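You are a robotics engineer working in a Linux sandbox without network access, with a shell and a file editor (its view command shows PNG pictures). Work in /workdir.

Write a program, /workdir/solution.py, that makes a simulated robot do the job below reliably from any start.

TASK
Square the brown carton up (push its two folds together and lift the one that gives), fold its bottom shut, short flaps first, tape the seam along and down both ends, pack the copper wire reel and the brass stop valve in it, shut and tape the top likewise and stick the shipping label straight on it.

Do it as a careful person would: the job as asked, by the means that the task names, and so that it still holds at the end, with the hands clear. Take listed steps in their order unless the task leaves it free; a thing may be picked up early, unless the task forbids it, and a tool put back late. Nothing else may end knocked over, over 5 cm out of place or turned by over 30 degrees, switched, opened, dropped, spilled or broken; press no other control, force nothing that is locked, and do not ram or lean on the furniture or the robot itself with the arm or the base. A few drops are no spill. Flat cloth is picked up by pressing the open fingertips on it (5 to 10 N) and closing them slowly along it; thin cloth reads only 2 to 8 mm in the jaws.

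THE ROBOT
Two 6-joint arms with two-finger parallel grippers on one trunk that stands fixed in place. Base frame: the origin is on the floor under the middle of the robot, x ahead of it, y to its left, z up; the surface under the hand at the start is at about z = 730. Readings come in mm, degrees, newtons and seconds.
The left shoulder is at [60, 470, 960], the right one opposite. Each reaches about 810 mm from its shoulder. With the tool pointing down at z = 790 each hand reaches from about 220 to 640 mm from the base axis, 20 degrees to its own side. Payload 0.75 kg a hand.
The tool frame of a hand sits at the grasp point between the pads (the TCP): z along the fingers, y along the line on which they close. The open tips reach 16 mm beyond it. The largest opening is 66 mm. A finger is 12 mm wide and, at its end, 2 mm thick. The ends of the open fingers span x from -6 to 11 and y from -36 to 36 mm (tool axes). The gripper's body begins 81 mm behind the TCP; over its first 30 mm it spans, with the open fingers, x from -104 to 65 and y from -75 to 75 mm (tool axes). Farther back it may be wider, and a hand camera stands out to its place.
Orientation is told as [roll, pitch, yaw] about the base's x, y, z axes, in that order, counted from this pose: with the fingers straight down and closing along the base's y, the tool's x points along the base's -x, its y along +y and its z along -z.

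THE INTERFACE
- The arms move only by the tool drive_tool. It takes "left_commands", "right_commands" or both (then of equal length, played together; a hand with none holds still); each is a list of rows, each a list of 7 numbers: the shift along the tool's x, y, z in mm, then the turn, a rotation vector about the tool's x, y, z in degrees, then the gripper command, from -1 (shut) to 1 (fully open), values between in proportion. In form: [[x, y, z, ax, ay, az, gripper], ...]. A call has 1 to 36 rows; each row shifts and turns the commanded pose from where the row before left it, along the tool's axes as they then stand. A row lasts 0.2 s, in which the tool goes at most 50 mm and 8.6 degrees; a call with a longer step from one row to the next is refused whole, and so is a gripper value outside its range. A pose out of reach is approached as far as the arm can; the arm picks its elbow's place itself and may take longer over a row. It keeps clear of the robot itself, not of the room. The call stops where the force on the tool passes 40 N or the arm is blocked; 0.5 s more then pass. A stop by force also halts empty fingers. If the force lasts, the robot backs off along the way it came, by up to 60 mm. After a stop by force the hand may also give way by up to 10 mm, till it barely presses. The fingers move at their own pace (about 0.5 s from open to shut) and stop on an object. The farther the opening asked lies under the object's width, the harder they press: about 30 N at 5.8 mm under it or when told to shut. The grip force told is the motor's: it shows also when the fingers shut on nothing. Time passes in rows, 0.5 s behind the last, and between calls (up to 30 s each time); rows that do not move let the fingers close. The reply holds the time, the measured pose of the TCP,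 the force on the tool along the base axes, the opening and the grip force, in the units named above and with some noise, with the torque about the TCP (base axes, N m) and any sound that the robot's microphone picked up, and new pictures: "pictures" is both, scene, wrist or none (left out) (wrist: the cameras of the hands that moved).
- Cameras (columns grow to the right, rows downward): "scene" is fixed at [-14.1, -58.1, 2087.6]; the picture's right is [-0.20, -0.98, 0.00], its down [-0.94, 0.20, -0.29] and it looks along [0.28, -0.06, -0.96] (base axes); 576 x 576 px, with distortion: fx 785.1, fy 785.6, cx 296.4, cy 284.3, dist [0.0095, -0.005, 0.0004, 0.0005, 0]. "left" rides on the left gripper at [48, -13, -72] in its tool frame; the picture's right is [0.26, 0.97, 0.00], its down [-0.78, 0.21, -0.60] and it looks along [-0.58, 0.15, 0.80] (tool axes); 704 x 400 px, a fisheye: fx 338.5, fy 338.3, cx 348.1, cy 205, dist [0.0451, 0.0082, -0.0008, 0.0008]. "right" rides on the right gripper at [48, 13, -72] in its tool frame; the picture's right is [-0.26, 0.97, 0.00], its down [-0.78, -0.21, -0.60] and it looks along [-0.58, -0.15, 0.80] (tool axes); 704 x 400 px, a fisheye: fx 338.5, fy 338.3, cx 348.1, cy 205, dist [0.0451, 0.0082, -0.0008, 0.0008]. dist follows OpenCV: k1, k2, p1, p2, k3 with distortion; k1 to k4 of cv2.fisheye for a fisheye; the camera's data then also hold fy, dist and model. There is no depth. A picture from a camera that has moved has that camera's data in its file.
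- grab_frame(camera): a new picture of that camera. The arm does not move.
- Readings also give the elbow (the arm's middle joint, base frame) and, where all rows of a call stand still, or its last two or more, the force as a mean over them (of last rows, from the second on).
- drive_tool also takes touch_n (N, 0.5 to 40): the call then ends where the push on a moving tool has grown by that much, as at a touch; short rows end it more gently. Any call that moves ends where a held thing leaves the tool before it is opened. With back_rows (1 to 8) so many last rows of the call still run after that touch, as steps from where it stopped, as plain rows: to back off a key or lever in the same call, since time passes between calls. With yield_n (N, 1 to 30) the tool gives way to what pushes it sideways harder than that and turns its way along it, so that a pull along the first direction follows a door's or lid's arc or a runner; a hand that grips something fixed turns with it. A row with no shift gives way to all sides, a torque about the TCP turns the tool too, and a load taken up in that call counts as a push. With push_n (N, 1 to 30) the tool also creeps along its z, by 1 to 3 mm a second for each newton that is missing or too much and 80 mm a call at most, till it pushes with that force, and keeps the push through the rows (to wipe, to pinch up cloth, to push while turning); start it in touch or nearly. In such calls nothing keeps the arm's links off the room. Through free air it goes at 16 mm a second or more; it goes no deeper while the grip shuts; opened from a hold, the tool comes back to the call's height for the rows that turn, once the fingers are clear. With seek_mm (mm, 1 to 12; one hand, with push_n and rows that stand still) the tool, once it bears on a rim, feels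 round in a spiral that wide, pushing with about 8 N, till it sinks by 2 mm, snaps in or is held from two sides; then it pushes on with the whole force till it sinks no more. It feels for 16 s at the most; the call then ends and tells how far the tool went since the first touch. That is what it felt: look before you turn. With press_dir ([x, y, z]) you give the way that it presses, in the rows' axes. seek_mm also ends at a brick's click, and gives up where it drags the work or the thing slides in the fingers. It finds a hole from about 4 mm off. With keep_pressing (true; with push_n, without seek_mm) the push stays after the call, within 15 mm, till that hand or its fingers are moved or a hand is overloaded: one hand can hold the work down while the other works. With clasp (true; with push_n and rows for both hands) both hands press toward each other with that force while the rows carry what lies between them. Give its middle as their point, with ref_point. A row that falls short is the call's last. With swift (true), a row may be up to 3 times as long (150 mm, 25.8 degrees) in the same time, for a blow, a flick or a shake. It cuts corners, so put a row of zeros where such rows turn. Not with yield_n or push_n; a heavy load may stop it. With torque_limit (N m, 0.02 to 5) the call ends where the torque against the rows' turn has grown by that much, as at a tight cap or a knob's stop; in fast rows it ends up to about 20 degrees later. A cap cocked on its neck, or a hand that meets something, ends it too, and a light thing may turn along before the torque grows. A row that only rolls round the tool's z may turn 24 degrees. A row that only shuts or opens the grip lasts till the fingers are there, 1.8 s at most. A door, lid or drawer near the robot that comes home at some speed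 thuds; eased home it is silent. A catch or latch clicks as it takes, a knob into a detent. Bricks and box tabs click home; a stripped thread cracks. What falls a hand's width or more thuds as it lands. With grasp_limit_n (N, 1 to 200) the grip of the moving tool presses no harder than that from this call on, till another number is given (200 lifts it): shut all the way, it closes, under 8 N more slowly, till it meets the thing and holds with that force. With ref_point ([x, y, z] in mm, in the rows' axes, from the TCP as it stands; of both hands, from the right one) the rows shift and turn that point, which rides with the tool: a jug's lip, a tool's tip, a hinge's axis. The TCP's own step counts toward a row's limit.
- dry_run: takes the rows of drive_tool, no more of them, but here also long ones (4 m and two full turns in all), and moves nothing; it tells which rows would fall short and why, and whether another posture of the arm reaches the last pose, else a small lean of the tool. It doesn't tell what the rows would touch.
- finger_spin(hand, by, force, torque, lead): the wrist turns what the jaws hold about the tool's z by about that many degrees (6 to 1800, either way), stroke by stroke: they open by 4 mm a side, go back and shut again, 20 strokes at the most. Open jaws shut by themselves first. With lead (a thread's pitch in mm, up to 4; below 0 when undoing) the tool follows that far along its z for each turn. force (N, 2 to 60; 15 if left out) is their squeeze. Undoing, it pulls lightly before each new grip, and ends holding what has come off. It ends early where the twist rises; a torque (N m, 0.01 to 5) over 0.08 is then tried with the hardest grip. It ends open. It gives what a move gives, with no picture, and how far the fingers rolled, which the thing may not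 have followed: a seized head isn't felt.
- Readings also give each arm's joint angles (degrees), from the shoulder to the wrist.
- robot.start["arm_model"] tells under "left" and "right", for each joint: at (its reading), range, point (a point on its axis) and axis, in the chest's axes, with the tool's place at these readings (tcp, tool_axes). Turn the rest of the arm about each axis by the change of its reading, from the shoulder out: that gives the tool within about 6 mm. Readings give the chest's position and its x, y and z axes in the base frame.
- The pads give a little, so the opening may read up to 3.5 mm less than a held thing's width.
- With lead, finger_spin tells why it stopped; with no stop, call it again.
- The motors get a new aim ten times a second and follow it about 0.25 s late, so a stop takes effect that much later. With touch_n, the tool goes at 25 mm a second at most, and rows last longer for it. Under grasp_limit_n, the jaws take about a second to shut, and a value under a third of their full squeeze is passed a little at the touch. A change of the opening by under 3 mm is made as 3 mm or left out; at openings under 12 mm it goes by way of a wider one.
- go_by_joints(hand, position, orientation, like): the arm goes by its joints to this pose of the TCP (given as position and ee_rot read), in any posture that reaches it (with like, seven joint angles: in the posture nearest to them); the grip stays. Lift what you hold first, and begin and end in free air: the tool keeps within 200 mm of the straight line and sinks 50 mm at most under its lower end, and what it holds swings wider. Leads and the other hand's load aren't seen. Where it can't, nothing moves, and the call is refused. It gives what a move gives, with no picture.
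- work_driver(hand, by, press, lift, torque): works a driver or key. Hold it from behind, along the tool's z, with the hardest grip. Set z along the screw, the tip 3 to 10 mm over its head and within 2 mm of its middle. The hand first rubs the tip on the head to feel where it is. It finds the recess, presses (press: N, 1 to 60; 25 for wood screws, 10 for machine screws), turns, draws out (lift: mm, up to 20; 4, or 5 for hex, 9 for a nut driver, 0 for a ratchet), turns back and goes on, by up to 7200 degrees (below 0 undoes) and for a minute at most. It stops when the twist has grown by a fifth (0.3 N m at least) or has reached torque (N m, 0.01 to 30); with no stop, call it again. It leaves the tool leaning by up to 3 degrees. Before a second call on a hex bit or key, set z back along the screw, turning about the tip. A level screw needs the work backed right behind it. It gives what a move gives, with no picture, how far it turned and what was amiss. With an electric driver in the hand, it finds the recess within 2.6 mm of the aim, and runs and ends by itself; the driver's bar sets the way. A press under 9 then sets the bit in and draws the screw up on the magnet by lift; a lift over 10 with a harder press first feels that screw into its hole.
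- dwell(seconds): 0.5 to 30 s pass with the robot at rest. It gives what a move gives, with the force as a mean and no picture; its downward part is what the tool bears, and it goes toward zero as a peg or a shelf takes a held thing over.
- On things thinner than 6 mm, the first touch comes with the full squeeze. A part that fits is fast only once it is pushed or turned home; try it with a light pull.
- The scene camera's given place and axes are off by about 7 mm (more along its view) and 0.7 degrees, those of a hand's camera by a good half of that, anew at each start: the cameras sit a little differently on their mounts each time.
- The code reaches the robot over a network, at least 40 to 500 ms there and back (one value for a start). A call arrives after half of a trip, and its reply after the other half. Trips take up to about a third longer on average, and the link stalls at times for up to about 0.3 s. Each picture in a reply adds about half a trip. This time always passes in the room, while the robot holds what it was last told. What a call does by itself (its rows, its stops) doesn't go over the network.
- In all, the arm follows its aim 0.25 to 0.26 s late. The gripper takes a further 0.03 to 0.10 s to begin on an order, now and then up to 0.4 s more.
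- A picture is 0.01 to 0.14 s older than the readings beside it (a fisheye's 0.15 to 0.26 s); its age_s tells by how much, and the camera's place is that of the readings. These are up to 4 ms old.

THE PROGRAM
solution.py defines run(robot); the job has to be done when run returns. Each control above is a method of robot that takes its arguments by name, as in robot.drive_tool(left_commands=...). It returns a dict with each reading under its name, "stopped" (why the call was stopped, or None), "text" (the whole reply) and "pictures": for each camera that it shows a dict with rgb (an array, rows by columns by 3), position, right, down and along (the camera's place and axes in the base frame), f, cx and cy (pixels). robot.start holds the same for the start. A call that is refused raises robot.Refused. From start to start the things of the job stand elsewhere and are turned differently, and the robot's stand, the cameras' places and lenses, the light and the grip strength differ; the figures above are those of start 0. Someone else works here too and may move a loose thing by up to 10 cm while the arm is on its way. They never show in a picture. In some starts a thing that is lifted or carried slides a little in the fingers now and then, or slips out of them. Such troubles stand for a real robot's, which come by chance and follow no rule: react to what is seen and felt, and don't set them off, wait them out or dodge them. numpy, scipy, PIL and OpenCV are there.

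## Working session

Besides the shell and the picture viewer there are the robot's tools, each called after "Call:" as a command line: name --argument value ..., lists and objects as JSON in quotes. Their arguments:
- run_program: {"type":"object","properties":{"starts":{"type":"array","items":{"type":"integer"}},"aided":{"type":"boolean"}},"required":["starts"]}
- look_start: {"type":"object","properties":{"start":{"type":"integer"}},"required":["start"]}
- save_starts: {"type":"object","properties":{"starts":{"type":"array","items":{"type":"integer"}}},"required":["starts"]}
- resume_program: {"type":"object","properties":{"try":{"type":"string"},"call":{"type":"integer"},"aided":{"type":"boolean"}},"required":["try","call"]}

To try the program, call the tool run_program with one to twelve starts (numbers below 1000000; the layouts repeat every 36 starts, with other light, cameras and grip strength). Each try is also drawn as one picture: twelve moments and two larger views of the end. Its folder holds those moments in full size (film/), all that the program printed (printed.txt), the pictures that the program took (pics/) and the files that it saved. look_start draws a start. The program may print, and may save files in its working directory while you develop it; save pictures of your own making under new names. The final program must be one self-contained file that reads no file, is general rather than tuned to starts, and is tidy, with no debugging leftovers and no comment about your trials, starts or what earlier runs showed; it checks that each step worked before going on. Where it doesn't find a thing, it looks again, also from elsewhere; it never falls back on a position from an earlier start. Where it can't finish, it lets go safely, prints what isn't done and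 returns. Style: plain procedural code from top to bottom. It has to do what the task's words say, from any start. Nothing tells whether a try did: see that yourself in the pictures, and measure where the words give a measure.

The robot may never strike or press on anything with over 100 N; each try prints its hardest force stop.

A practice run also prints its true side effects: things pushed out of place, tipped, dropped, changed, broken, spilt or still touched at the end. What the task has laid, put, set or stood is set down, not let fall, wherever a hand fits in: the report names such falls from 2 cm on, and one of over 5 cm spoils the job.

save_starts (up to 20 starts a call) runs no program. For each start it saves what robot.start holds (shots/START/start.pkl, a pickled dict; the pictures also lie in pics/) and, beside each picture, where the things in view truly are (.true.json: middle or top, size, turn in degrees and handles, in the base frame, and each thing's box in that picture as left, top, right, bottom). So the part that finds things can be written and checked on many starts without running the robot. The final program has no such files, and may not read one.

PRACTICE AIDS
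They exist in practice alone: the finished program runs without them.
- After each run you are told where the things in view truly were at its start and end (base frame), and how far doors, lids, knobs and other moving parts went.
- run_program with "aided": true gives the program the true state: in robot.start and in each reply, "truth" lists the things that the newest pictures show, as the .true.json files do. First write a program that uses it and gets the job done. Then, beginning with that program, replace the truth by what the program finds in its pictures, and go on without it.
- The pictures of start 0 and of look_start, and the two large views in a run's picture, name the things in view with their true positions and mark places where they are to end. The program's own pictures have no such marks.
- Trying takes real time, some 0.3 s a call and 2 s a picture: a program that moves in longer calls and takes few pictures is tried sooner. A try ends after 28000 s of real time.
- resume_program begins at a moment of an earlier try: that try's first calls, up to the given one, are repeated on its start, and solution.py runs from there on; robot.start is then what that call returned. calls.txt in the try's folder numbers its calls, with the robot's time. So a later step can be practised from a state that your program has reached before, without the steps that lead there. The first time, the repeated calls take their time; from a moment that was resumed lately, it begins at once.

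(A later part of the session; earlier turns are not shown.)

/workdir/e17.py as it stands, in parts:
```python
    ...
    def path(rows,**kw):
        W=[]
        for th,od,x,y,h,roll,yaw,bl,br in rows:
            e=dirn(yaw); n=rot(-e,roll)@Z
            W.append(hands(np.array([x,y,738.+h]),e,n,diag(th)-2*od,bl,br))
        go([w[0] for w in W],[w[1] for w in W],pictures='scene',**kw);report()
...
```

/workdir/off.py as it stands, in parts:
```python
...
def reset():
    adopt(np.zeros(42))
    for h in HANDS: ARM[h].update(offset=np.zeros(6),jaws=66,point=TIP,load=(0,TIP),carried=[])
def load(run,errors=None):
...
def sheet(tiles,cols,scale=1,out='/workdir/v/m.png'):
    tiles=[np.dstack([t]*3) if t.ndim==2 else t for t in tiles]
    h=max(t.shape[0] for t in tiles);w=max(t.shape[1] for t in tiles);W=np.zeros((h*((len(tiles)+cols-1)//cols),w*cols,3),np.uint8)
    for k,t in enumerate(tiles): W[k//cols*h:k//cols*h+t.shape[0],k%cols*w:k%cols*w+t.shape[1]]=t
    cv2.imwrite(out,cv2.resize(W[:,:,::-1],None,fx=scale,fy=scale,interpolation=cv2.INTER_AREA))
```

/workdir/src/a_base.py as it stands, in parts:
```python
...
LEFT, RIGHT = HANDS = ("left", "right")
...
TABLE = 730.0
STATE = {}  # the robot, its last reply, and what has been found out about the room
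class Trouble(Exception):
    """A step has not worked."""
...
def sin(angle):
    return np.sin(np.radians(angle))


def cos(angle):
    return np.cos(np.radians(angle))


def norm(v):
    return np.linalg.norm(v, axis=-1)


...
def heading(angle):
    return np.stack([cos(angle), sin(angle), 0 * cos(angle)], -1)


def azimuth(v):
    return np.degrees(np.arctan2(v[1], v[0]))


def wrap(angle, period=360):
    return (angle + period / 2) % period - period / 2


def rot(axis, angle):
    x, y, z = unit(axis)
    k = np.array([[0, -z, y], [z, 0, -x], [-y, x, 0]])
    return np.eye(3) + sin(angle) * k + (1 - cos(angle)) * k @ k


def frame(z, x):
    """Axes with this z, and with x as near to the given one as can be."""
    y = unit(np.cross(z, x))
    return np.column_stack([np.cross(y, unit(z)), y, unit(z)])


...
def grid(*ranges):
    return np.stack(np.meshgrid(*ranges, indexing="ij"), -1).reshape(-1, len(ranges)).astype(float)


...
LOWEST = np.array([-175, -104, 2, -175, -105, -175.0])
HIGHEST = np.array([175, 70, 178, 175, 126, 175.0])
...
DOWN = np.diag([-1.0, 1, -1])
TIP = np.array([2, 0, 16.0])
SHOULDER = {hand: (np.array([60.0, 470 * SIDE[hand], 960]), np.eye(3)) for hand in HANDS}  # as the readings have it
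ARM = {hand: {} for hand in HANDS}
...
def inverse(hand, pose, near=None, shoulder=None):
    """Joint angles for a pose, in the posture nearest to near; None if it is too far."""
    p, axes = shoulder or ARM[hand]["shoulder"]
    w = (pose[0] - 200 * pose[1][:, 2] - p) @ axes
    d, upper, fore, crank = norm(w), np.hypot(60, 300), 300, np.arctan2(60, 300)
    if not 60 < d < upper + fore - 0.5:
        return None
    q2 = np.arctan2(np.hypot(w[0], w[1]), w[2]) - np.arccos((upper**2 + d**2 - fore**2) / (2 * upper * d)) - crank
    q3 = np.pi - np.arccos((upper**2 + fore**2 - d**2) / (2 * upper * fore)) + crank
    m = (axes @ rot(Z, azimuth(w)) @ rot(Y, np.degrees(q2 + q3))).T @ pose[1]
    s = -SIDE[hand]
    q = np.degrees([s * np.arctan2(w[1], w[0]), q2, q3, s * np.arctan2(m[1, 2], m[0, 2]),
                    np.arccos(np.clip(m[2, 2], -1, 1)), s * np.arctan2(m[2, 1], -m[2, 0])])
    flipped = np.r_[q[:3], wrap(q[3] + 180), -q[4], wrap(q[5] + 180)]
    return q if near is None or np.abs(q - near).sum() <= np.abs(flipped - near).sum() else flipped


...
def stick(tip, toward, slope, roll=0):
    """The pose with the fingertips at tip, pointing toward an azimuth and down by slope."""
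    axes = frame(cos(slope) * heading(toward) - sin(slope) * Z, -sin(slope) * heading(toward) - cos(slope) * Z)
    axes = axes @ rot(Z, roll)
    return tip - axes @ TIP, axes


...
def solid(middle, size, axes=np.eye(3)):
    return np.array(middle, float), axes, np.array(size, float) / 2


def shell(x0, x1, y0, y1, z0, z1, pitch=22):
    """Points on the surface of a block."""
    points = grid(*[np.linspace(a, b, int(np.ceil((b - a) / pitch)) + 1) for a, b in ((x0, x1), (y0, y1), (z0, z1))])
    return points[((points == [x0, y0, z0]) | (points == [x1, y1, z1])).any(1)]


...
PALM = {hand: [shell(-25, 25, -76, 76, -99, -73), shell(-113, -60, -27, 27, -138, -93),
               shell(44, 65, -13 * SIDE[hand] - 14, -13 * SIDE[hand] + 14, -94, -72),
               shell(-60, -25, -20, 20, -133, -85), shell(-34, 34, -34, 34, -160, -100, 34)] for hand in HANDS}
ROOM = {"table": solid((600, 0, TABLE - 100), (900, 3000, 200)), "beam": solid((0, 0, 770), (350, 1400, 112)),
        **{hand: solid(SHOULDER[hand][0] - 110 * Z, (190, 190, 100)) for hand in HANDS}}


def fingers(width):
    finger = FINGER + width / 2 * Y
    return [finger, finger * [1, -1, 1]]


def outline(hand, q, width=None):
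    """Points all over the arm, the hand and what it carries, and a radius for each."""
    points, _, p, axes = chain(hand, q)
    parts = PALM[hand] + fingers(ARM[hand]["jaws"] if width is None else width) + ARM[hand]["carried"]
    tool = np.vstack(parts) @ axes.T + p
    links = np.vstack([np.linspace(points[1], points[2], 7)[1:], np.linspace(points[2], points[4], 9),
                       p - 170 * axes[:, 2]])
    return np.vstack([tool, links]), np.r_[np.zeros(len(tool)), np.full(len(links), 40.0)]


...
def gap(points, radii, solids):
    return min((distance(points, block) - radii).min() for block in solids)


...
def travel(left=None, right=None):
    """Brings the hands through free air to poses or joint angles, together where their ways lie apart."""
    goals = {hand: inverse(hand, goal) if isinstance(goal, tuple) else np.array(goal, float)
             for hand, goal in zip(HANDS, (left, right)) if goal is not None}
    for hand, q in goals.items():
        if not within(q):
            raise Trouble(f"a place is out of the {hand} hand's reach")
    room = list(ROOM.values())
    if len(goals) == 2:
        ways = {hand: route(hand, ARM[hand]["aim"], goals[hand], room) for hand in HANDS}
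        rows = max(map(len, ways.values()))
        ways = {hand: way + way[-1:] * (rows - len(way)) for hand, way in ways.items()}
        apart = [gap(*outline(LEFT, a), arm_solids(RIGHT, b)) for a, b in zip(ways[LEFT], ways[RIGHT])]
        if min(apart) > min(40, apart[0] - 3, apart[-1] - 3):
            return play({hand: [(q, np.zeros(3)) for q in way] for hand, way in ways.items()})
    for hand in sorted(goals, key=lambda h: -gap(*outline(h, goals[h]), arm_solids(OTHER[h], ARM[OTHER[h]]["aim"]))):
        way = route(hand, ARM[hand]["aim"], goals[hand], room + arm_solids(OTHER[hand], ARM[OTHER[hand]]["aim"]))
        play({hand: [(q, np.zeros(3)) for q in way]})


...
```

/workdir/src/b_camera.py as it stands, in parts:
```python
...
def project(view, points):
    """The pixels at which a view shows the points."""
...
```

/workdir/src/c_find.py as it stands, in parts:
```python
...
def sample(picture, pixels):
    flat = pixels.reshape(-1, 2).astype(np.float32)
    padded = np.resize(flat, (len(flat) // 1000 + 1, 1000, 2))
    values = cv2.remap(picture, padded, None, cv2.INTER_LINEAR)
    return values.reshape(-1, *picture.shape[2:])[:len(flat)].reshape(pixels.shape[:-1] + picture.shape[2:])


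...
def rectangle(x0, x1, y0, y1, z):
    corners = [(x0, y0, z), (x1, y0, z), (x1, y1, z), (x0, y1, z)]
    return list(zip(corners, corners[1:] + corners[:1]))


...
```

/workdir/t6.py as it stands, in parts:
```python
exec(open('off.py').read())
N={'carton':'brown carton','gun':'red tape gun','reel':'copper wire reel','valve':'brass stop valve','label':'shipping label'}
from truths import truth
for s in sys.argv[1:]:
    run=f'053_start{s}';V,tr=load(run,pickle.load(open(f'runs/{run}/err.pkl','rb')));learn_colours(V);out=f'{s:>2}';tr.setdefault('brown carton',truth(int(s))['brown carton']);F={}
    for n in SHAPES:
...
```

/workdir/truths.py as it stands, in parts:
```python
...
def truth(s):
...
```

View /workdir/v/m2.png

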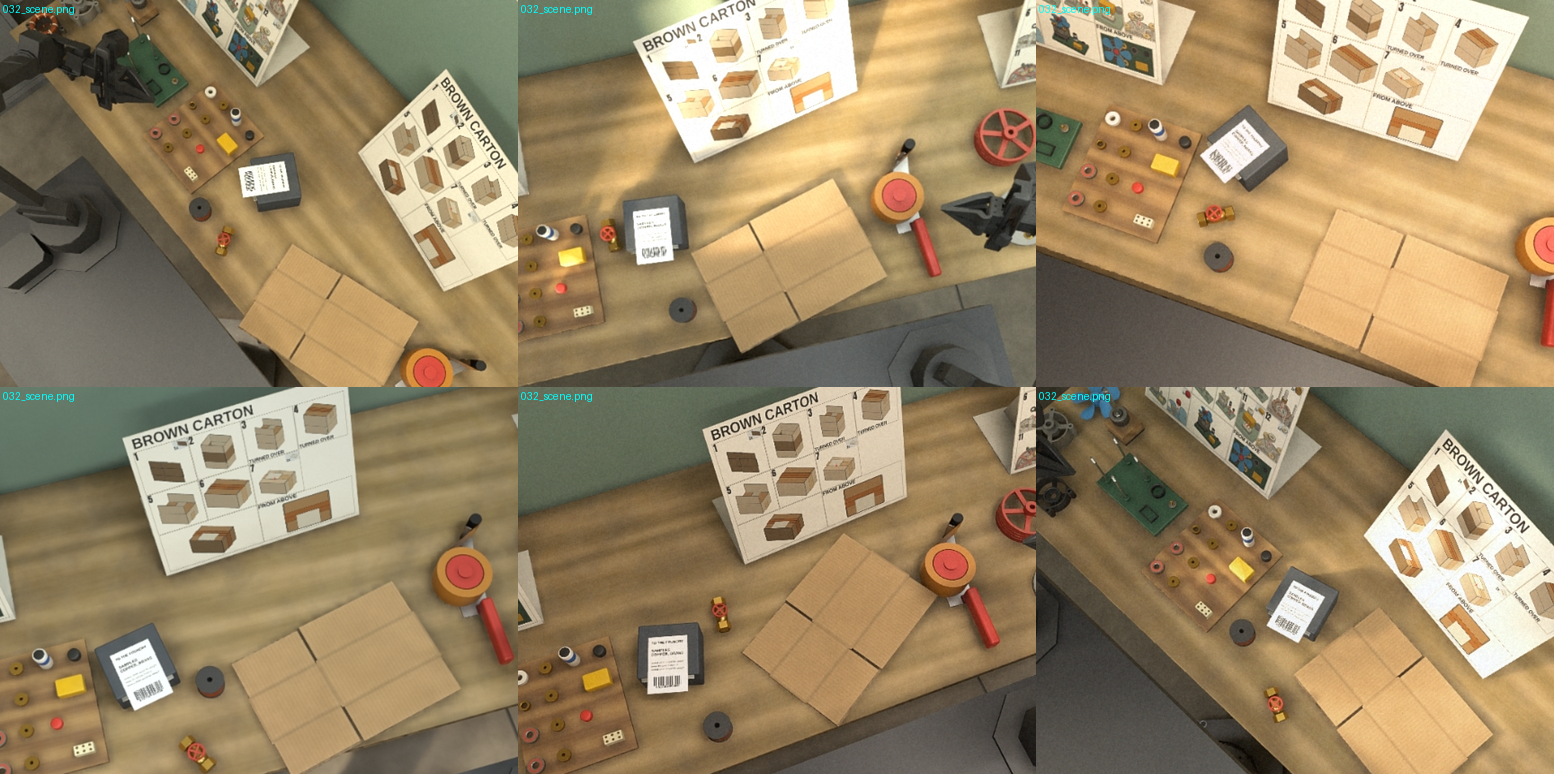

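```bash
cd /workdir; export OMP_NUM_THREADS=1 OPENBLAS_NUM_THREADS=1; cat > t7.py <<'E'
exec(open('off.py').read())
tiles=[]
for s in (1,4,8,12,16,21,23,24,25,26,32,34):
    run=f'053_start{s}';V,tr=load(run,pickle.load(open(f'runs/{run}/err.pkl','rb')))
    g=tr['red tape gun'];c=np.array(g['centre']);a=heading(g['yaw']);b=np.cross(a,Z)
    P=grid(np.arange(220,-260,-1.5),np.arange(-150,400,1.5));n=(len(np.arange(220,-260,-1.5)),-1)
    P=c*[1,1,0]+P[:,:1]*a+P[:,1:]*b+(TABLE+10)*Z
    best=np.zeros(len(P));im=np.zeros((len(P),3),np.uint8)
    for v in V:
        px=project(v,P);d=v['pose'][0]-P;w=sample(v['free'],px)*v['f']*(d[:,2]/norm(d))**2/norm(d)*(-d@v['pose'][1][:,2]>0)
        k=w>best;best[k]=w[k];im[k]=sample(v['rgb'],px)[k]
    im=im.reshape(*n,3).copy()
    cv2.rectangle(im,(int((150+150)/1.5),int((220+13)/1.5)),(int((150+185)/1.5),int((220+63)/1.5)),(0,255,255));cv2.putText(im,f"{s} {c[:2]}",(3,14),0,.45,(0,255,255))
    tiles.append(im)
sheet(tiles,4)
E
python3 t7.py
```

```text
(no output)
```

View /workdir/v/m.png

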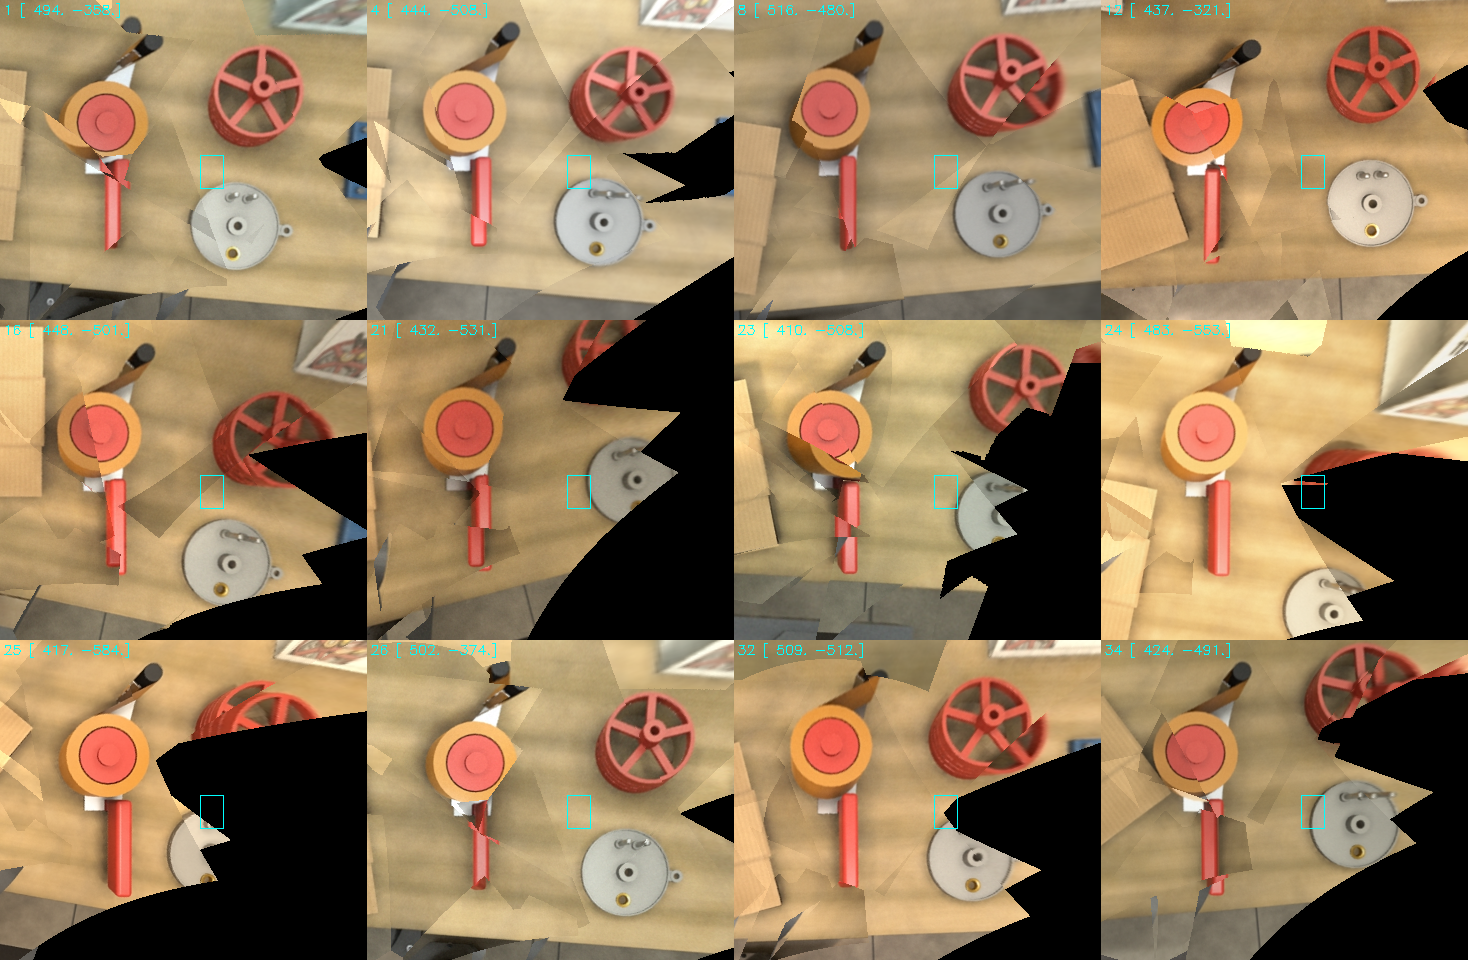

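```bash
cd /workdir
python3 - <<'E'
import re
p='src/a_base.py';s=open(p).read()
s=s.replace('''    flipped = np.r_[q[:3], wrap(q[3] + 180), -q[4], wrap(q[5] + 180)]
    return q if near is None or np.abs(q - near).sum() <= np.abs(flipped - near).sum() else flipped
''','''    return q if near is None or np.abs(q - near).sum() <= np.abs(flipped(q) - near).sum() else flipped(q)


def flipped(q):
    """The other posture of the wrist for the same pose."""
    return np.r_[q[:3], wrap(q[3] + 180), -q[4], wrap(q[5] + 180)]
''')
s=s.replace('''ROOM = {"table": solid((600, 0, TABLE - 100), (900, 3000, 200)), "beam": solid((0, 0, 770), (350, 1400, 112)),
        **{hand: solid(SHOULDER[hand][0] - 110 * Z, (190, 190, 100)) for hand in HANDS}}
''','''ROOM = {"table": [solid((600, 0, TABLE - 100), (900, 3000, 200))],
        "robot": [solid((0, 0, 770), (350, 1400, 112))] + [solid(p - 110 * Z, (190, 190, 100)) for p, _ in SHOULDER.values()],
        "leaflets": [solid((705, 0, TABLE - 50), (120, 3000, 900), rot(Y, 29))]}


def obstacles(*without):
    return [block for name, blocks in ROOM.items() if name not in without for block in blocks]
''')
s=s.replace("room = list(ROOM.values())","room = obstacles()")
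s=s.replace('''def outline(hand, q, width=None):''','''def outline(hand, q, width=None, carried=None):''')
s=s.replace('''    parts = PALM[hand] + fingers(ARM[hand]["jaws"] if width is None else width) + ARM[hand]["carried"]
''','''    parts = PALM[hand] + (fingers(ARM[hand]["jaws"]) + ARM[hand]["carried"] if width is None else fingers(width) + carried)
''')
open(p,'w').write(s)
E
python3 - <<'E'
import numpy as np
# slab face through (610,730) leaning back 29 deg
n=np.array([np.cos(np.radians(29)),-np.sin(np.radians(29))]);print(np.array([610,730])+60*n)
E
sed -i 's/solid((705, 0, TABLE - 50), (120, 3000, 900), rot(Y, 29))/solid((662, 0, TABLE - 29), (120, 3000, 900), rot(Y, 29))/' src/a_base.py
cat > src/d_plan.py <<'E'


# ---------------------------------------------------------------- the things
# The standing carton has its own axes: x along its seam, from the middle of its foot. Its sides, each with a flap,
# are numbered: 0 the far end, 1 the near end, 2 the left side, 3 the right side.

THINGS = {}  # the place of each thing
BODIES = {"flat carton": [((75, 0, 7), (374, 254, 14))], "reel": [((0, 0, 19), (50, 50, 38))],
          "valve": [((0, 0, 14), (72, 28, 28)), ((0, 0, 35), (30, 30, 12))],
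          "gun": [((-89, -17, 29), (130, 22, 34)), ((36, 8, 29), (100, 100, 58)), ((118, -38, 28), (72, 52, 56))],
          "label": [((0, 26, 37), (120, 118, 75)), ((0, 0, 73), (76, 114, 6))]}
UPSIDE_DOWN, UPRIGHT = 126.5, 52.5  # how high the middle of the walls stands
FIRM_X = 285  # from here on there is surely table


def own(place, points):
    """Points that are given in a thing's own axes, in the base frame."""
    return place[:3] + np.array(points, float) @ rot(Z, place[3]).T


def body_points(name):
    return [shell(*np.column_stack([np.subtract(middle, np.divide(size, 2)), np.add(middle, np.divide(size, 2))]).ravel())
            for middle, size in BODIES[name]]


def note(name, place):
    THINGS[name] = place
    ROOM[name] = [solid(own(place, middle), size, rot(Z, place[3])) for middle, size in BODIES[name]]


def side_of(place, waist, side, shear=0):
    """The middle of a flap's hinge, and the way from there into the carton."""
    s = 1 - 2 * (side % 2)
    middle, inward = (112 * s * X, -s * heading(shear)) if side < 2 else (77 * s * heading(90 + shear), -s * Y)
    return own(place, middle + (waist + (46.5 if side < 2 else 50.5)) * Z), rot(Z, place[3]) @ inward


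# ---------------------------------------------------------------- the ways of the hands

FOLD_EDGE = np.array([-3, 0, 16.0])  # the edge of the fingertips that bears on a fold
OPENING = [  # shear, squeeze, slope of the diagonal, height, lean of each hand, share of the way to the work place
    (2, 14, 0, 0, 65, 65, 0), (10, 14, 4, 14, 65, 65, 0), (20, 13, 9, 28, 65, 65, 0), (40, 9, 16, 50, 65, 65, 0),
    (60, 5, 24, 68, 60, 65, 0), (75, 4, 15, 100, 45, 55, 0), (85, 3, 0, 150, 30, 35, 0.3),
    (105, 3, 0, 185, 20, 20, 0.7), (135, 5, 0, 215, 15, 15, 1), (135, 14, 0, 245, 15, 15, 1)]
GUN_GRIP = np.array([-36, 17, 34.0]), DOWN  # the gun's pose in the tool's axes
ROLLER = np.array([141, -50.5, 28])
STRIP = [  # the roller along the seam and over the top, the gun's lean, the push along the seam and down
    [(-165, 30, 15, 0, 0), (-150, -55, 15, 0, 0), (-135, -55, 10, 0, 0)],
    [(-126.5, -55, 10, 5, 0), (-126.5, -55, 10, 5, 0), (-126.5, -10, 12, 5, 0), (-127, 2, 14, 1, 0), (-124, 11, 17, 0, 0),
     (-116, 16, 20, 0, 0), (-104, 16, 25, 0, 0), (-100, 12.5, 27, 0, 5), (-60, 12.5, 35, 0, 7), (-30, 12.5, 40, 0, 7)],
    [(40, 12.5, 45, 0, 7), (100, 12.5, 45, 0, 7)],
    [(112, 12.5, 50, 0, 4), (122, 12.5, 55, 0, 0), (132, 5, 55, 0, 0), (134, -16, 55, 0, 0), (126.5, -16, 55, -2, 0),
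     (126.5, -16, 55, -6, 0), (126.5, -55, 55, -6, 0)],
    [(126.5, -55, lean, -6, 0) for lean in (45, 40, 35, 30)],
    [(126.5, -55, 42, 0, 0), (155, -55, 42, 0, 0), (160, 50, 35, 0, 0)]]


def unzip(pairs):
    return [pair[0] for pair in pairs], [pair[1] for pair in pairs]


def at_folds(middle, along, up, shear, squeeze, leans, wide=0):
    """Both hands on the two folds that are pushed together."""
    span = np.sqrt(220**2 + 150**2 + 2 * 220 * 150 * cos(shear)) + 5 + wide
    turns = [frame(s * cos(lean) * along - sin(lean) * up, -s * sin(lean) * along - cos(lean) * up)
             for s, lean in zip((1, -1), leans)]
    return [(middle - s * along * span / 2 - axes @ FOLD_EDGE, axes, s * squeeze * along) for s, axes in zip((1, -1), turns)]


def beside_folds(flat, height, wide):
    return at_folds(own(flat, [75, -6, 8.2 + height]), heading(flat[3]), Z, 2, 0, (65, 65), wide)


def opening_way(flat, work):
    """From the first push on the folds to the carton hanging over the work place, open and overbent."""
    start, way = own(flat, [75, -6, 8.2]), []
    for shear, squeeze, slope, height, *leans, share in OPENING:
        along = heading(flat[3] + share * (-90 - flat[3]))
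        way.append(at_folds(start + share * (work[:3] - start) * [1, 1, 0] + height * Z, cos(slope) * along + sin(slope) * Z,
                            cos(slope) * Z - sin(slope) * along, shear, squeeze, leans))
    return way


def standing_way(work):
    """Turns the open carton bottom up, sets it down and lets it spring back."""
    over, along = work[:3] + 253 * Z, heading(work[3] - 127)
    up, seat = np.cross(Z, along), work[:3] + (UPSIDE_DOWN + 5) * Z
    return ([at_folds(over, -Y, rot(Y, roll) @ Z, 135, 14, (15 - roll / 9,) * 2) for roll in (45, 90)],
            [at_folds(seat + height * Z, along, up, 135, 14, (-20, 5)) for height in (50, -2)],
            [at_folds(seat + height * Z, along, up, shear, 0, (-20, 5))
             for shear, height in ((135, -2), (100, -2), (80, 0), (75, 100))])


def drag_way(flat, goal, points):
    """Upright fingers that press on points of the flat carton and slide it to the goal."""
    places = np.linspace(flat, goal, 5)
    rows = [(flat, 90, 0), (flat, 20, 0), (flat, 9, 3), *[(place, 9, 10) for place in places], (goal, 9, 0), (goal, 90, 0)]
    return {hand: [(*stick(own(place, [*point, height]), place[3] + 90, 90), -press * Z) for place, height, press in rows]
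            for hand, point in points.items()}


def inner_finger(hinge, inward, tip, slope, width, turn, push):
    """The hand across a wall, pointing out of the carton, with the tip of its inner finger at a point."""
    axes = frame(-cos(slope) * inward - sin(slope) * Z, turn * np.cross(Z, inward))
    tip = hinge + tip[0] * inward + tip[1] * Z - width / 2 * (sin(slope) * inward - cos(slope) * Z)
    return tip - axes @ TIP, axes, -push * Z


def short_flap_way(hinge, inward, turn):
    """Folds an end flap in with the back of the inner finger; then the jaws straddle the wall and overbend it."""
    way = []
    for angle, reach, slope, off, push in ((0, 58, 55, 50, 0), (0, 58, 55, 8, 0), (0, 58, 55, 0, 3), (15, 58, 55, 0, 5),
                                           (30, 58, 55, 0, 6), (50, 58, 65, 0, 6), (70, 52, 75, 0, 7), (90, 48, 85, 0, 8)):
        along, out = np.array([sin(angle), cos(angle)]), np.array([-cos(angle), sin(angle)])
        flank = np.array([cos(slope - 20), sin(slope - 20)])
        tip = reach * along if angle + slope > 110 else 76 * along - (76 - reach) * flank + off * flank[::-1] * [-1, 1]
        way.append(inner_finger(hinge, inward, tip + 2 * out + 2 * np.array([-sin(slope), cos(slope)]), slope, 66, turn, push))
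    return way + [inner_finger(hinge, inward, tip, 90, width, turn, push) for tip, width, push in (
        ((50, -22), 66, 8), ((28, -25), 30, 8), ((50, -22), 66, 4), ((52, 30), 66, 0), ((40, 130), 66, 0))]


def long_flaps_way(place, waist, shear, angles):
    """Both hands fold the side flaps in, from the angles at which they stand."""
    way = []
    for share, last, off, push in ((0, 0, 35, 0), (0, 0, 6, 0), (0.15, 90, 0, 2), (0.35, 90, 0, 4), (0.55, 90, 0, 5),
                                   (0.75, 90, 0, 7), (1, 90, 0, 8), (1, 90, 0, 11), (1, 65, 0, 0), (1, 40, 0, 0),
                                   (1, 40, 45, 0)):
        way.append([])
        for side, first in zip((2, 3), angles):
            hinge, inward = side_of(place, waist, side, shear)
            angle = first + share * (last - first)
            out = sin(angle) * Z - cos(angle) * inward
            tip = hinge + 58 * (cos(angle) * Z + sin(angle) * inward) + (2 + off) * out
            way[-1].append((*stick(tip, azimuth(inward), 30 + min(angle, 0) / 2), -push * out))
    return way


def spread_way(place):
    """Both hands bend the side flaps of the top outward."""
    way = []
    for angle, off, push in ((0, 40, 0), (0, 6, 0), (10, 0, 2), (25, 0, 3), (40, 0, 4), (55, 0, 4), (40, 0, 0), (25, 0, 0),
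                             (20, 40, 0)):
        way.append([])
        for side in (2, 3):
            hinge, inward = side_of(place, UPRIGHT, side)
            rim = hinge + 76 * (cos(angle) * Z - sin(angle) * inward) + 2 * (sin(angle) * Z + cos(angle) * inward)
            flank, up = cos(35) * inward - sin(35) * Z, cos(35) * Z + sin(35) * inward
            tip = rim + 18 * flank + off * up + 6 * (sin(55) * inward + cos(55) * Z)
            way[-1].append((*stick(tip, azimuth(inward), 55), -push * up))
    return way


def gun_lifting_way(gun, grip):
    """From the gun lying flat to the gun on edge in the air; its nose bears on the table till it is nearly on edge."""
    way = []
    for roll, pitch, lift in ((0, 0, 0), (15, 8, 0), (35, 17, 0), (55, 24, 0), (70, 30, 35), (90, 35, 130)):
        axes = rot(Z, gun[3]) @ rot(Y, pitch) @ rot(X, roll)
        foot = ROLLER * [1, 1, 0]
        origin = own(gun, foot) + (lift + 11 * np.sqrt(1 - min(axes[2, 2]**2, 1))) * Z - axes @ foot
        way.append((origin - axes @ grip[1].T @ grip[0], axes @ grip[1].T))
    return way


def strip_way(place, waist, grip):
    """The stages of laying a strip from the far end to the near one."""
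    top, onward = own(place, (waist + 52.5) * Z), -heading(place[3])

    def waypoint(along, height, lean, push, press):
        axes = frame(np.cross(Z, -onward), -cos(lean) * Z - sin(lean) * onward) @ grip[1].T
        return top + along * onward + height * Z - axes @ (grip[0] + grip[1] @ ROLLER), axes, push * onward - press * Z

    return [[waypoint(*row) for row in stage] for stage in STRIP]


def holding_way(place, waist):
    """The stages of the left hand, which holds the flaps shut ahead of the roller and the carton still behind it."""
    stages = ([(-60, -28, 80, 0), (-60, -28, 46, 0), (-60, -19, 32, 4), (-60, -14, 16, 8), (-60, -13, 5, 14)],
              [(-60, -13, 13, 0), (-60, 60, 30, 0), (-20, 90, 30, 0)],
              [(30, 60, 30, 0), (30, 0, 20, 0), (30, 0, 5, 3), (30, 0, 5, 14)],
              [(30, 0, 15, 0), (30, 130, 85, 0)])
    return [[(*stick(own(place, [x, y, waist + 52.5 + z]), place[3] - 90, 30), -press * Z) for x, y, z, press in stage]
            for stage in stages]


def clasp(pivot, yaw, turned, squeeze=0, off=0):
    """Both hands on the side walls: the left one is a pivot, the open right one turns the top toward the robot."""
    across, pair = heading(yaw + 90), []
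    for s, angle, slope in ((1, 180, 15), (-1, 90 + turned, turned / 6)):
        down = rot(across, -angle) @ Z
        axes = frame(sin(slope) * down - s * cos(slope) * across, down)
        bearing = [2.5 - 5.5 * min(slope / 5, 1), 0, 16]
        pair.append((pivot + s * (79 + off) * across - axes @ bearing, axes, -s * squeeze * across))
    return pair


def quarter_turn_way(start, start_yaw, end, yaw):
    """Takes the carton at one pivot, turns it in the air and sets it down with the pivot at end."""
    high = np.r_[end[:2], TABLE + 205]
    return ([clasp(start + 25 * Z, start_yaw, 0, 0, 40), clasp(start, start_yaw, 0, 0, 8)],
            [clasp(start, start_yaw, 0, 9), clasp(start, start_yaw, 0, 9), clasp(start + 20 * Z, start_yaw, 0, 9)],
            [clasp(high, yaw, turned, 9) for turned in range(0, 91, 15)] + [clasp(end + 15 * Z, yaw, 90, 9)],
            [clasp(end - 2 * Z, yaw, 90, 9), clasp(end - 2 * Z, yaw, 90), clasp(end, yaw, 90, 0, 10),
             clasp(end + 20 * Z, yaw, 90, 0, 40)])


def tipping_way(place, work):
    """From bottom up to lying on the near end, a little short of the work place."""
    return quarter_turn_way(own(place, (UPSIDE_DOWN + 18) * Z), place[3], own(work, [-30, 0, 114]), work[3])


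def righting_way(place, work):
    """From lying on the near end to upright at the work place."""
    return quarter_turn_way(own(place, [37, 0, 164]), place[3], own(work, [-50, 0, UPRIGHT + 37]), work[3])


def grasp_way(name, place, grasp, heights):
    """The hand over the reel or the valve; a grasp is the hand's turn against the thing and its two leans."""
    turn, lean, tilt = grasp
    axes = rot(Z, place[3] + turn) @ rot(Y, lean) @ rot(X, tilt) @ DOWN
    return [(own(place, (30 + height) * Z) - axes @ TIP, axes) for height in heights]


def label_way(place):
    """The left hand lowers the label, far end first, and draws back from under it."""
    return [stick(own(place, [x, 30, UPRIGHT + 52.5 + z]), place[3], 22, 90)
            for x, z in ((-22, 110), (-22, 66), (-22, 56), (-29, 42), (-36, 26), (-40, 12), (-41, 5), (-41, 11), (-80, 12),
                         (-100, 60))]


# ---------------------------------------------------------------- choosing places

AMPLE = 25


def follow(hand, way):
    """Joint angles along a way, in the posture that stays farthest from the limits, and how far that is in mm."""
    first, runs = inverse(hand, way[0]), []
    for q in () if first is None else (first, flipped(first)):
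        run = [q]
        for pose in way[1:]:
            run.append(inverse(hand, pose, run[-1]))
            if run[-1] is None:
                return None, -1
        steady = 100 - np.abs(np.diff(run, axis=0, prepend=[q])).max()
        runs.append((run, 4 * min(np.min(run - LOWEST), np.min(HIGHEST - run), np.abs(run)[:, 4].min(), steady, 15)))
    return max(runs, key=lambda pair: pair[1], default=(None, -1))


def margins(hand, way, width, solids, carried=()):
    """How much room an arm has along a way: to the limits of its joints, of its reach, and to the solids."""
    yield 604 - max(norm(pose[0] - 200 * pose[1][:, 2] - SHOULDER[hand][0]) for pose in way)
    run, slack = follow(hand, way)
    yield slack
    for q in run or ():
        yield gap(*outline(hand, q, width, list(carried)), solids)


def pair_margins(pairs, widths, solids):
    for hand, way, width in zip(HANDS, unzip(pairs), widths):
        yield from margins(hand, way, width, solids)


def choose(options, room_for, purpose, ample=AMPLE):
    """The first option that leaves ample room, or else the one that leaves the most."""
    most, chosen = 0, None
    for option in options:
        least = ample
        for margin in room_for(option):
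            least = min(least, margin)
            if least <= most:
                break
        if least > most:
            most, chosen = least, option
        if most >= ample:
            break
    if chosen is None:
        raise Trouble(f"there is no room {purpose}")
    STATE['margin'] = most
    return chosen


def by_nearness(places, near, weights=(1, 1, 0, 4)):
    return places[np.argsort(norm((places - near) * weights), kind="stable")]


def carried_gun(grip):
    return [part @ grip[1].T + grip[0] for part in body_points("gun")]


def closing_margins(place, waist, solids):
    """The room for shutting and taping the carton at a place."""
    yield gap(own(place, shell(-114, 114, -79, 79, 0, 100)), 0, solids) + 5
    yield from margins(LEFT, sum(holding_way(place, waist), []), 0, solids)
    yield from margins(RIGHT, sum(strip_way(place, waist, GUN_GRIP), []), 20, solids, carried_gun(GUN_GRIP))
    yield from pair_margins(long_flaps_way(place, waist, 0, (0, 0)), (0, 0), solids)
    for side in (0, 1):
        yield max(min(margins(RIGHT, short_flap_way(*side_of(place, waist, side), turn), 66, solids)) for turn in (1, -1))


def work_place(waist):
    """Where the carton is to stand for all that is done to it with that side up."""
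    solids = obstacles("table", "flat carton", "carton")

    def room_for(place):
        yield from closing_margins(place, waist, solids)
        if waist == UPSIDE_DOWN:
            yield from pair_margins(sum(standing_way(place), []), (40, 40), solids)
            yield from pair_margins(sum(tipping_way(place, place), []), (0, 50), solids)
        else:
            yield from pair_margins(sum(righting_way(place - 12 * np.eye(4)[0], place), []), (0, 50), solids)
            yield from pair_margins(spread_way(place), (0, 0), solids)
            yield from margins(LEFT, label_way(place), 10, solids)

    places = grid(np.arange(FIRM_X + 115, 470, 15), np.arange(-200, -30, 15), [TABLE], [-5, 0, 5, 10])
    return choose(by_nearness(places, [415, -110, TABLE, 0]), room_for, "for the carton to stand")


def squaring_margins(flat, work, solids):
    yield from own(flat, [[-120, -6, 0], [270, -6, 0]])[:, 0] - FIRM_X
    yield from pair_margins([beside_folds(flat, 60, 16), beside_folds(flat, 0, 16)] + opening_way(flat, work), (40, 40), solids)


def squaring_place(flat, work):
    """Where the flat carton can be squared up: where it lies, or as near as it can be slid without meeting anything."""
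    solids, points = obstacles("table", "flat carton"), shell(-112, 262, -127, 127, 7, 7)
    now = min(gap(own(flat, points), 0, solids), 10)

    def room_for(goal):
        yield AMPLE * (own(goal, points)[:, 1].max() <= max(own(flat, points)[:, 1].max(), THINGS["label"][1]))
        for place in np.linspace(goal, flat, 5)[:-1]:
            yield 15 + gap(own(place, points), 0, solids) - now
        yield from squaring_margins(goal, work, solids)

    if min(squaring_margins(flat, work, solids)) > 10:
        return flat
    places = grid(np.arange(320, 480, 15), np.arange(-170, 20, 15), [TABLE], np.arange(-110, -65, 10))
    return choose(by_nearness(places, flat, (1, 1, 0, 3)), room_for, "to square the carton", 15)
E
cat > t8.py <<'E'
exec(open('off.py').read())
from truths import truth
import os
N={'flat carton':'brown carton','gun':'red tape gun','reel':'copper wire reel','valve':'brass stop valve','label':'shipping label'}
def setup(s):
    reset();t=truth(s)
    f=f'runs/053_start{s}/log.pkl'
    if os.path.exists(f): t={**pickle.load(open(f,'rb'))['truth'],**t}
    c=t['brown carton']
    t.setdefault('red tape gun',dict(centre=[c['centre'][0]+20,c['centre'][1]-385],yaw=3))
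    for n,k in N.items(): note(n,np.array([*t[k]['centre'][:2],TABLE,t[k]['yaw']]))
    ROOM['clutter']=[solid(own(THINGS['gun'],[0,-400,32]),(900,600,65),rot(Z,THINGS['gun'][3]))]
if __name__=='__main__':
  for s in map(int,sys.argv[1:]):
    setup(s);out=f'{s:2}';t0=time.time()
    for w in (UPRIGHT,UPSIDE_DOWN):
        try: W=work_place(w);out+=f" W{W[[0,1,3]]} m{STATE['margin']:.0f}"
        except Trouble as e: out+=' none';W=np.array([415,-110,TABLE,0])
    try: F=squaring_place(THINGS['flat carton'],W);out+=f" flat {THINGS['flat carton'][[0,1,3]]}"+(f"->{F[[0,1,3]]} m{STATE['margin']:.0f}" if F is not THINGS['flat carton'] else '')
    except Trouble as e: out+=' none'
    print(out,f'{time.time()-t0:.0f}s',flush=True)
E
export OMP_NUM_THREADS=1 OPENBLAS_NUM_THREADS=1; timeout 500 python3 t8.py 1 23
```

```text
[662.47718243 700.91142279]
 1 none none flat [470.  20. -90.]->[ 425.   -5. -100.] m15 7s
23 none none none 5s
```

```bash
cd /workdir; export OMP_NUM_THREADS=1 OPENBLAS_NUM_THREADS=1; cat > t9.py <<'E'
exec(open('t8.py').read().split('if __name__')[0])
setup(int(sys.argv[1]));place=np.array([float(sys.argv[2]),float(sys.argv[3]),TABLE,float(sys.argv[4])])
np.set_printoptions(precision=0)
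names=[n for n in ROOM if n not in('table','flat carton')]
def rep(tag,hand,way,width,carried=()):
    reach=604-max(norm(p[0]-200*p[1][:,2]-SHOULDER[hand][0]) for p in way);run,slack=follow(hand,way)
    o=f'{tag:10}{hand[0]} reach {reach:.0f} slack {slack:.0f}'
    if run:
        g=[(gap(*outline(hand,q,width,list(carried)),ROOM[n]),n,k) for n in names for k,q in enumerate(run)];g=min(g);o+=f' gap {g[0]:.0f} {g[1]} @{g[2]}'
        if slack<25: o+=f' {np.min(run,0)} {np.max(run,0)}'
    print(o)
def rep2(tag,pairs,widths):
    for h,w,x in zip(HANDS,unzip(pairs),widths): rep(tag,h,w,x)
for waist in(UPSIDE_DOWN,UPRIGHT):
    rep('hold',LEFT,sum(holding_way(place,waist),[]),0);rep('strip',RIGHT,sum(strip_way(place,waist,GUN_GRIP),[]),20,carried_gun(GUN_GRIP))
    rep2('longs',long_flaps_way(place,waist,0,(0,0)),(0,0))
    for side in(0,1):
        for turn in(1,-1): rep(f'short{side}{turn}',RIGHT,short_flap_way(*side_of(place,waist,side),turn),66)
rep2('stand',sum(standing_way(place),[]),(40,40));rep2('tip',sum(tipping_way(place,place),[]),(0,50))
rep2('right',sum(righting_way(place-12*np.eye(4)[0],place),[]),(0,50));rep2('spread',spread_way(place),(0,0));rep('label',LEFT,label_way(place),10)
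rep('gun',RIGHT,gun_lifting_way(THINGS['gun'],GUN_GRIP),20)
E
python3 t9.py 1 415 -110 0
```

```text
hold      l reach 48 slack 60 gap 46 robot @10
strip     r reach -128 slack -1
longs     l reach 84 slack 60 gap 51 robot @6
longs     r reach 210 slack 60 gap 63 robot @6
short01   r reach -49 slack -1
short0-1  r reach -47 slack -1
short11   r reach 60 slack 60 gap 57 robot @4
short1-1  r reach 57 slack 60 gap 57 robot @4
hold      l reach 53 slack 58 gap 40 robot @10
strip     r reach -117 slack -1
longs     l reach 87 slack 60 gap 45 robot @6
longs     r reach 216 slack 60 gap 57 robot @6
short01   r reach -20 slack -1
short0-1  r reach -17 slack -1
short11   r reach 82 slack 60 gap 55 robot @4
short1-1  r reach 79 slack 60 gap 55 robot @4
stand     l reach 31 slack 1 gap 13 leaflets @6 [ 26.  35.  49.  93.  61. -78.] [ 37.  70.  90. 111.  81. -21.]
stand     r reach 216 slack 60 gap 10 robot @6
tip       l reach 143 slack 60 gap 49 robot @13
tip       r reach 231 slack 60 gap 34 gun @1
right     l reach 125 slack 60 gap 47 robot @13
right     r reach 210 slack 60 gap 31 gun @2
spread    l reach 29 slack 60 gap 48 robot @0
spread    r reach 166 slack 60 gap 65 robot @1
label     l reach 32 slack 33 gap 25 robot @8
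gun       r reach 84 slack 58 gap -1 gun @0
```

```bash
cd /workdir; export OMP_NUM_THREADS=1 OPENBLAS_NUM_THREADS=1; python3 - <<'E'
p='src/d_plan.py';s=open(p).read()
s=s.replace("frame(np.cross(Z, -onward), -cos(lean)","frame(np.cross(Z, onward), -cos(lean)")
s=s.replace('''    return way + [inner_finger(hinge, inward, tip, 90, width, turn, push) for tip, width, push in (
        ((50, -22), 66, 8), ((28, -25), 30, 8), ((50, -22), 66, 4), ((52, 30), 66, 0), ((40, 130), 66, 0))]''','''    return way + [inner_finger(hinge, inward, tip, slope, width, turn, push) for tip, slope, width, push in (
        ((48, -22), 80, 66, 8), ((26, -26), 80, 30, 8), ((48, -22), 80, 66, 4), ((52, 30), 75, 66, 0), ((70, 115), 60, 66, 0))]''')
s=s.replace("(70, 52, 75, 0, 7), (90, 48, 85, 0, 8)","(70, 52, 75, 0, 7), (90, 48, 80, 0, 8)")
s=s.replace('''def at_folds(middle, along, up, shear, squeeze, leans, wide=0):''','''def at_folds(middle, along, up, shear, squeeze, leans, wide=0, dip=0):''')
s=s.replace('''             for s, lean in zip((1, -1), leans)]
''','''             for s, lean in zip((1, -1), leans)]
    turns = [rot(np.cross(Z, axes[:, 2]), dip) @ axes for axes in turns]
''')
s=s.replace('''            [at_folds(seat + height * Z, along, up, shear, 0, (-20, 5))
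             for shear, height in ((135, -2), (100, -2), (80, 0), (75, 100))])''','''            [at_folds(seat + height * Z, along, up, shear, 0, (-20, 5), 40 * sin(dip), dip)
             for shear, height, dip in ((135, -2, 0), (105, 0, 20), (85, 15, 30), (80, 100, 30))])''')
open(p,'w').write(s)
E
python3 t9.py 1 415 -110 0
```

```text
hold      l reach 48 slack 60 gap 46 robot @10
strip     r reach 51 slack 60 gap 52 robot @2
longs     l reach 84 slack 60 gap 51 robot @6
longs     r reach 210 slack 60 gap 63 robot @6
short01   r reach -1 slack 60 gap 43 robot @0
short0-1  r reach 1 slack 60 gap 46 robot @0
short11   r reach 12 slack 6 gap 52 robot @12 [ 42.  21.  36.   8.  75. 136.] [ 51.  40.  86.  28. 124. 145.]
short1-1  r reach 9 slack 3 gap 51 robot @12 [ 43.  21.  34.   8.  75. -43.] [ 51.  42.  85.  28. 125. -35.]
hold      l reach 53 slack 58 gap 40 robot @10
strip     r reach 68 slack 60 gap 6 robot @21
longs     l reach 87 slack 60 gap 45 robot @6
longs     r reach 216 slack 60 gap 57 robot @6
short01   r reach 25 slack 60 gap 45 robot @9
short0-1  r reach 28 slack 60 gap 45 robot @9
short11   r reach 41 slack 60 gap 53 robot @12
short1-1  r reach 38 slack 60 gap 53 robot @12
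stand     l reach 22 slack 7 gap 25 label @3 [ 29.  35.  44.  60.  61. -78.] [ 37.  68.  90. 111.  77.   1.]
stand     r reach 216 slack 60 gap 42 robot @3
tip       l reach 143 slack 60 gap 49 robot @13
tip       r reach 231 slack 60 gap 34 gun @1
right     l reach 125 slack 60 gap 47 robot @13
right     r reach 210 slack 60 gap 31 gun @2
spread    l reach 29 slack 60 gap 48 robot @0
spread    r reach 166 slack 60 gap 65 robot @1
label     l reach 32 slack 33 gap 25 robot @8
gun       r reach 84 slack 58 gap -1 gun @0
```

```bash
cd /workdir; export OMP_NUM_THREADS=1 OPENBLAS_NUM_THREADS=1; python3 - <<'E'
p='src/d_plan.py';s=open(p).read()
s=s.replace("((0, 58, 55, 50, 0),","((0, 58, 50, 32, 0),")
s=s.replace("((70, 115), 60, 66, 0)","((60, 100), 70, 66, 0)")
s=s.replace('''[at_folds(seat + height * Z, along, up, 135, 14, (-20, 5)) for height in (50, -2)]''','''[at_folds(seat + height * Z, along, up, 135, 14, (-20, 5), 40 * sin(dip), dip) for height, dip in ((50, 0), (-2, 12))]''')
s=s.replace("((135, -2, 0), (105, 0, 20), (85, 15, 30), (80, 100, 30))","((135, -2, 12), (105, 2, 25), (85, 15, 30), (82, 90, 30))")
open(p,'w').write(s)
E
python3 t9.py 1 415 -110 0 | grep -E "short|stand"; (python3 t8.py $(seq 0 17) > /tmp/a.txt & python3 t8.py $(seq 18 35) > /tmp/b.txt; wait); cat /tmp/a.txt /tmp/b.txt
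```

```text
short01   r reach 27 slack 60 gap 48 robot @9
short0-1  r reach 29 slack 60 gap 49 robot @9
short11   r reach 44 slack 56 gap 57 robot @4
short1-1  r reach 41 slack 55 gap 57 robot @4
short01   r reach 45 slack 60 gap 45 robot @9
short0-1  r reach 48 slack 60 gap 45 robot @9
short11   r reach 74 slack 60 gap 55 robot @4
short1-1  r reach 71 slack 60 gap 55 robot @4
stand     l reach 24 slack 30 gap 34 robot @3
stand     r reach 216 slack 60 gap 55 robot @5
 0 W[ 430. -125.    0.] m6 W[ 400. -185.   10.] m14 flat [ 443. -163.  -92.]->[ 335. -170.  -80.] m14 17s
 1 W[ 400. -110.    0.] m6 W[ 400. -110.    0.] m25 flat [470.  20. -90.]->[ 425.   -5. -100.] m15 10s
 2 W[ 400. -110.    0.] m6 W[ 400. -110.    0.] m25 flat [473. -80. -76.]->[ 410.  -95. -100.] m15 13s
 3 W[ 400. -110.    0.] m6 W[ 400. -110.   10.] m25 flat [ 389. -171.  -86.]->[ 380. -140.  -90.] m15 14s
 4 W[ 400. -110.    0.] m6 W[ 400. -170.    5.] m20 flat [ 420. -130.  -90.]->[ 320. -155.  -90.] m13 24s
 5 W[ 400. -110.    0.] m6 W[ 400. -125.    0.] m25 flat [461.6 -60.  -87.7]->[ 410.  -95. -100.] m15 10s
 6 W[ 400. -110.    0.] m6 W[ 400. -170.    5.] m20 flat [ 420. -130.  -90.]->[ 335. -125.  -80.] m10 19s
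 7 W[ 400. -110.    0.] m6 W[ 400. -110.    0.] m25 flat [ 386. -125.  -81.]->[365. -95. -90.] m15 8s
 8 W[ 430. -110.    0.] m6 W[ 415. -155.    5.] m25 flat [ 493. -123. -104.]->[ 365. -170. -100.] m14 24s
 9 W[ 400. -110.    0.] m6 W[ 400. -110.    0.] m25 flat [ 435.2  -54.2 -102.7]->[ 425.  -80. -100.] m15 11s
10 W[ 400. -110.    0.] m6 W[ 400. -110.    0.] m25 flat [ 357. -122.  -93.]->[ 410. -110. -110.] m15 14s
11 W[ 400. -110.    0.] m6 W[ 400. -125.    0.] m25 flat [420. -80. -90.]->[ 365. -125.  -90.] m8 9s
12 W[415. -95.   0.] m6 W[400. -80.  -5.] m18 flat [352. -12. -73.]->[ 350.   10. -100.] m10 23s
13 W[ 400. -110.    0.] m6 W[ 400. -110.    0.] m25 flat [408. -43. -94.]->[ 395.  -65. -100.] m15 9s
14 W[ 430. -110.    0.] m6 W[ 400. -125.    0.] m25 flat [420. -80. -90.]->[ 380. -110. -100.] m9 14s
15 W[ 430. -110.    0.] m6 W[ 400. -125.    0.] m25 flat [495. -60. -90.]->[ 365. -155. -100.] m15 17s
16 W[ 400. -110.    0.] m6 W[ 400. -185.    5.] m13 flat [ 456. -146.  -78.]->[ 365. -170.  -90.] m8 33s
17 W[ 430. -110.    0.] m6 W[ 400. -110.    0.] m25 flat [470. -80. -90.]->[ 425.  -95. -100.] m15 12s
18 W[ 400. -110.    0.] m6 W[ 415. -140.    5.] m25 flat [ 419.   -86.6 -116.8]->[ 365. -140.  -90.] m10 17s
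19 W[415. -95.   0.] m6 W[ 415. -155.    5.] m25 flat [ 490.8  -92.4 -125.6]->[ 410. -140. -100.] m15 18s
20 W[ 400. -110.    0.] m6 W[400. -80.  -5.] m22 flat [367.  21. -93.]->[ 365.   -5. -100.] m15 21s
21 W[400. -65.  -5.] m5 W[ 400. -200.   10.] m5 flat [ 491.  -134.6  -98.6]->[320. -65. -90.] m6 20s
22 W[ 400. -110.    0.] m6 W[ 400. -110.    0.] m25 flat [396. -64. -78.]->[ 395.  -65. -100.] m15 10s
23 W[ 400. -110.    0.] m6 W[ 400. -200.   10.] m2 none 18s
24 W[ 400. -110.    0.] m6 W[ 400. -185.   10.] m18 flat [ 335. -224.  -94.] 20s
25 W[ 430. -125.    0.] m6 W[ 400. -125.   10.] m25 flat [ 499. -182. -120.]->[ 410. -170. -100.] m15 9s
26 W[ 400. -110.    0.] m6 W[ 400. -110.    0.] m25 flat [377.  26. -78.] 9s
27 W[ 430. -125.    0.] m6 W[ 415. -155.    5.] m25 flat [ 456.2 -102.4  -83.1]->[ 365. -155. -100.] m15 20s
28 W[ 400. -110.    0.] m6 W[ 400. -110.    0.] m25 flat [ 356.  -21. -110.]->[ 350.  -80. -100.] m10 14s
29 W[ 400. -110.    0.] m6 W[ 400. -110.    0.] m25 flat [ 374.  -53. -101.]->[ 320. -110.  -90.] m8 12s
30 W[ 400. -110.    0.] m6 W[ 400. -125.    0.] m25 flat [420. -80. -90.]->[ 365. -110. -100.] m14 11s
31 W[ 400. -110.    0.] m6 W[ 400. -110.    0.] m25 flat [ 392. -129.  -59.] 7s
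32 W[ 430. -125.    0.] m6 W[ 400. -140.    5.] m25 flat [ 401. -149.  -77.]->[ 350. -170.  -90.] m15 12s
33 W[ 400. -110.    0.] m6 W[ 400. -110.   10.] m25 flat [403. -37. -91.]->[320. -80. -90.] m13 22s
34 W[ 400. -110.    0.] m6 W[ 400. -170.   10.] m25 flat [ 393. -162.  -59.]->[ 350. -155. -100.] m9 21s
35 W[ 400. -110.    0.] m6 W[ 400. -185.   10.] m18 flat [ 350. -131.  -94.]->[ 380. -110.  -70.] m15 24s
```

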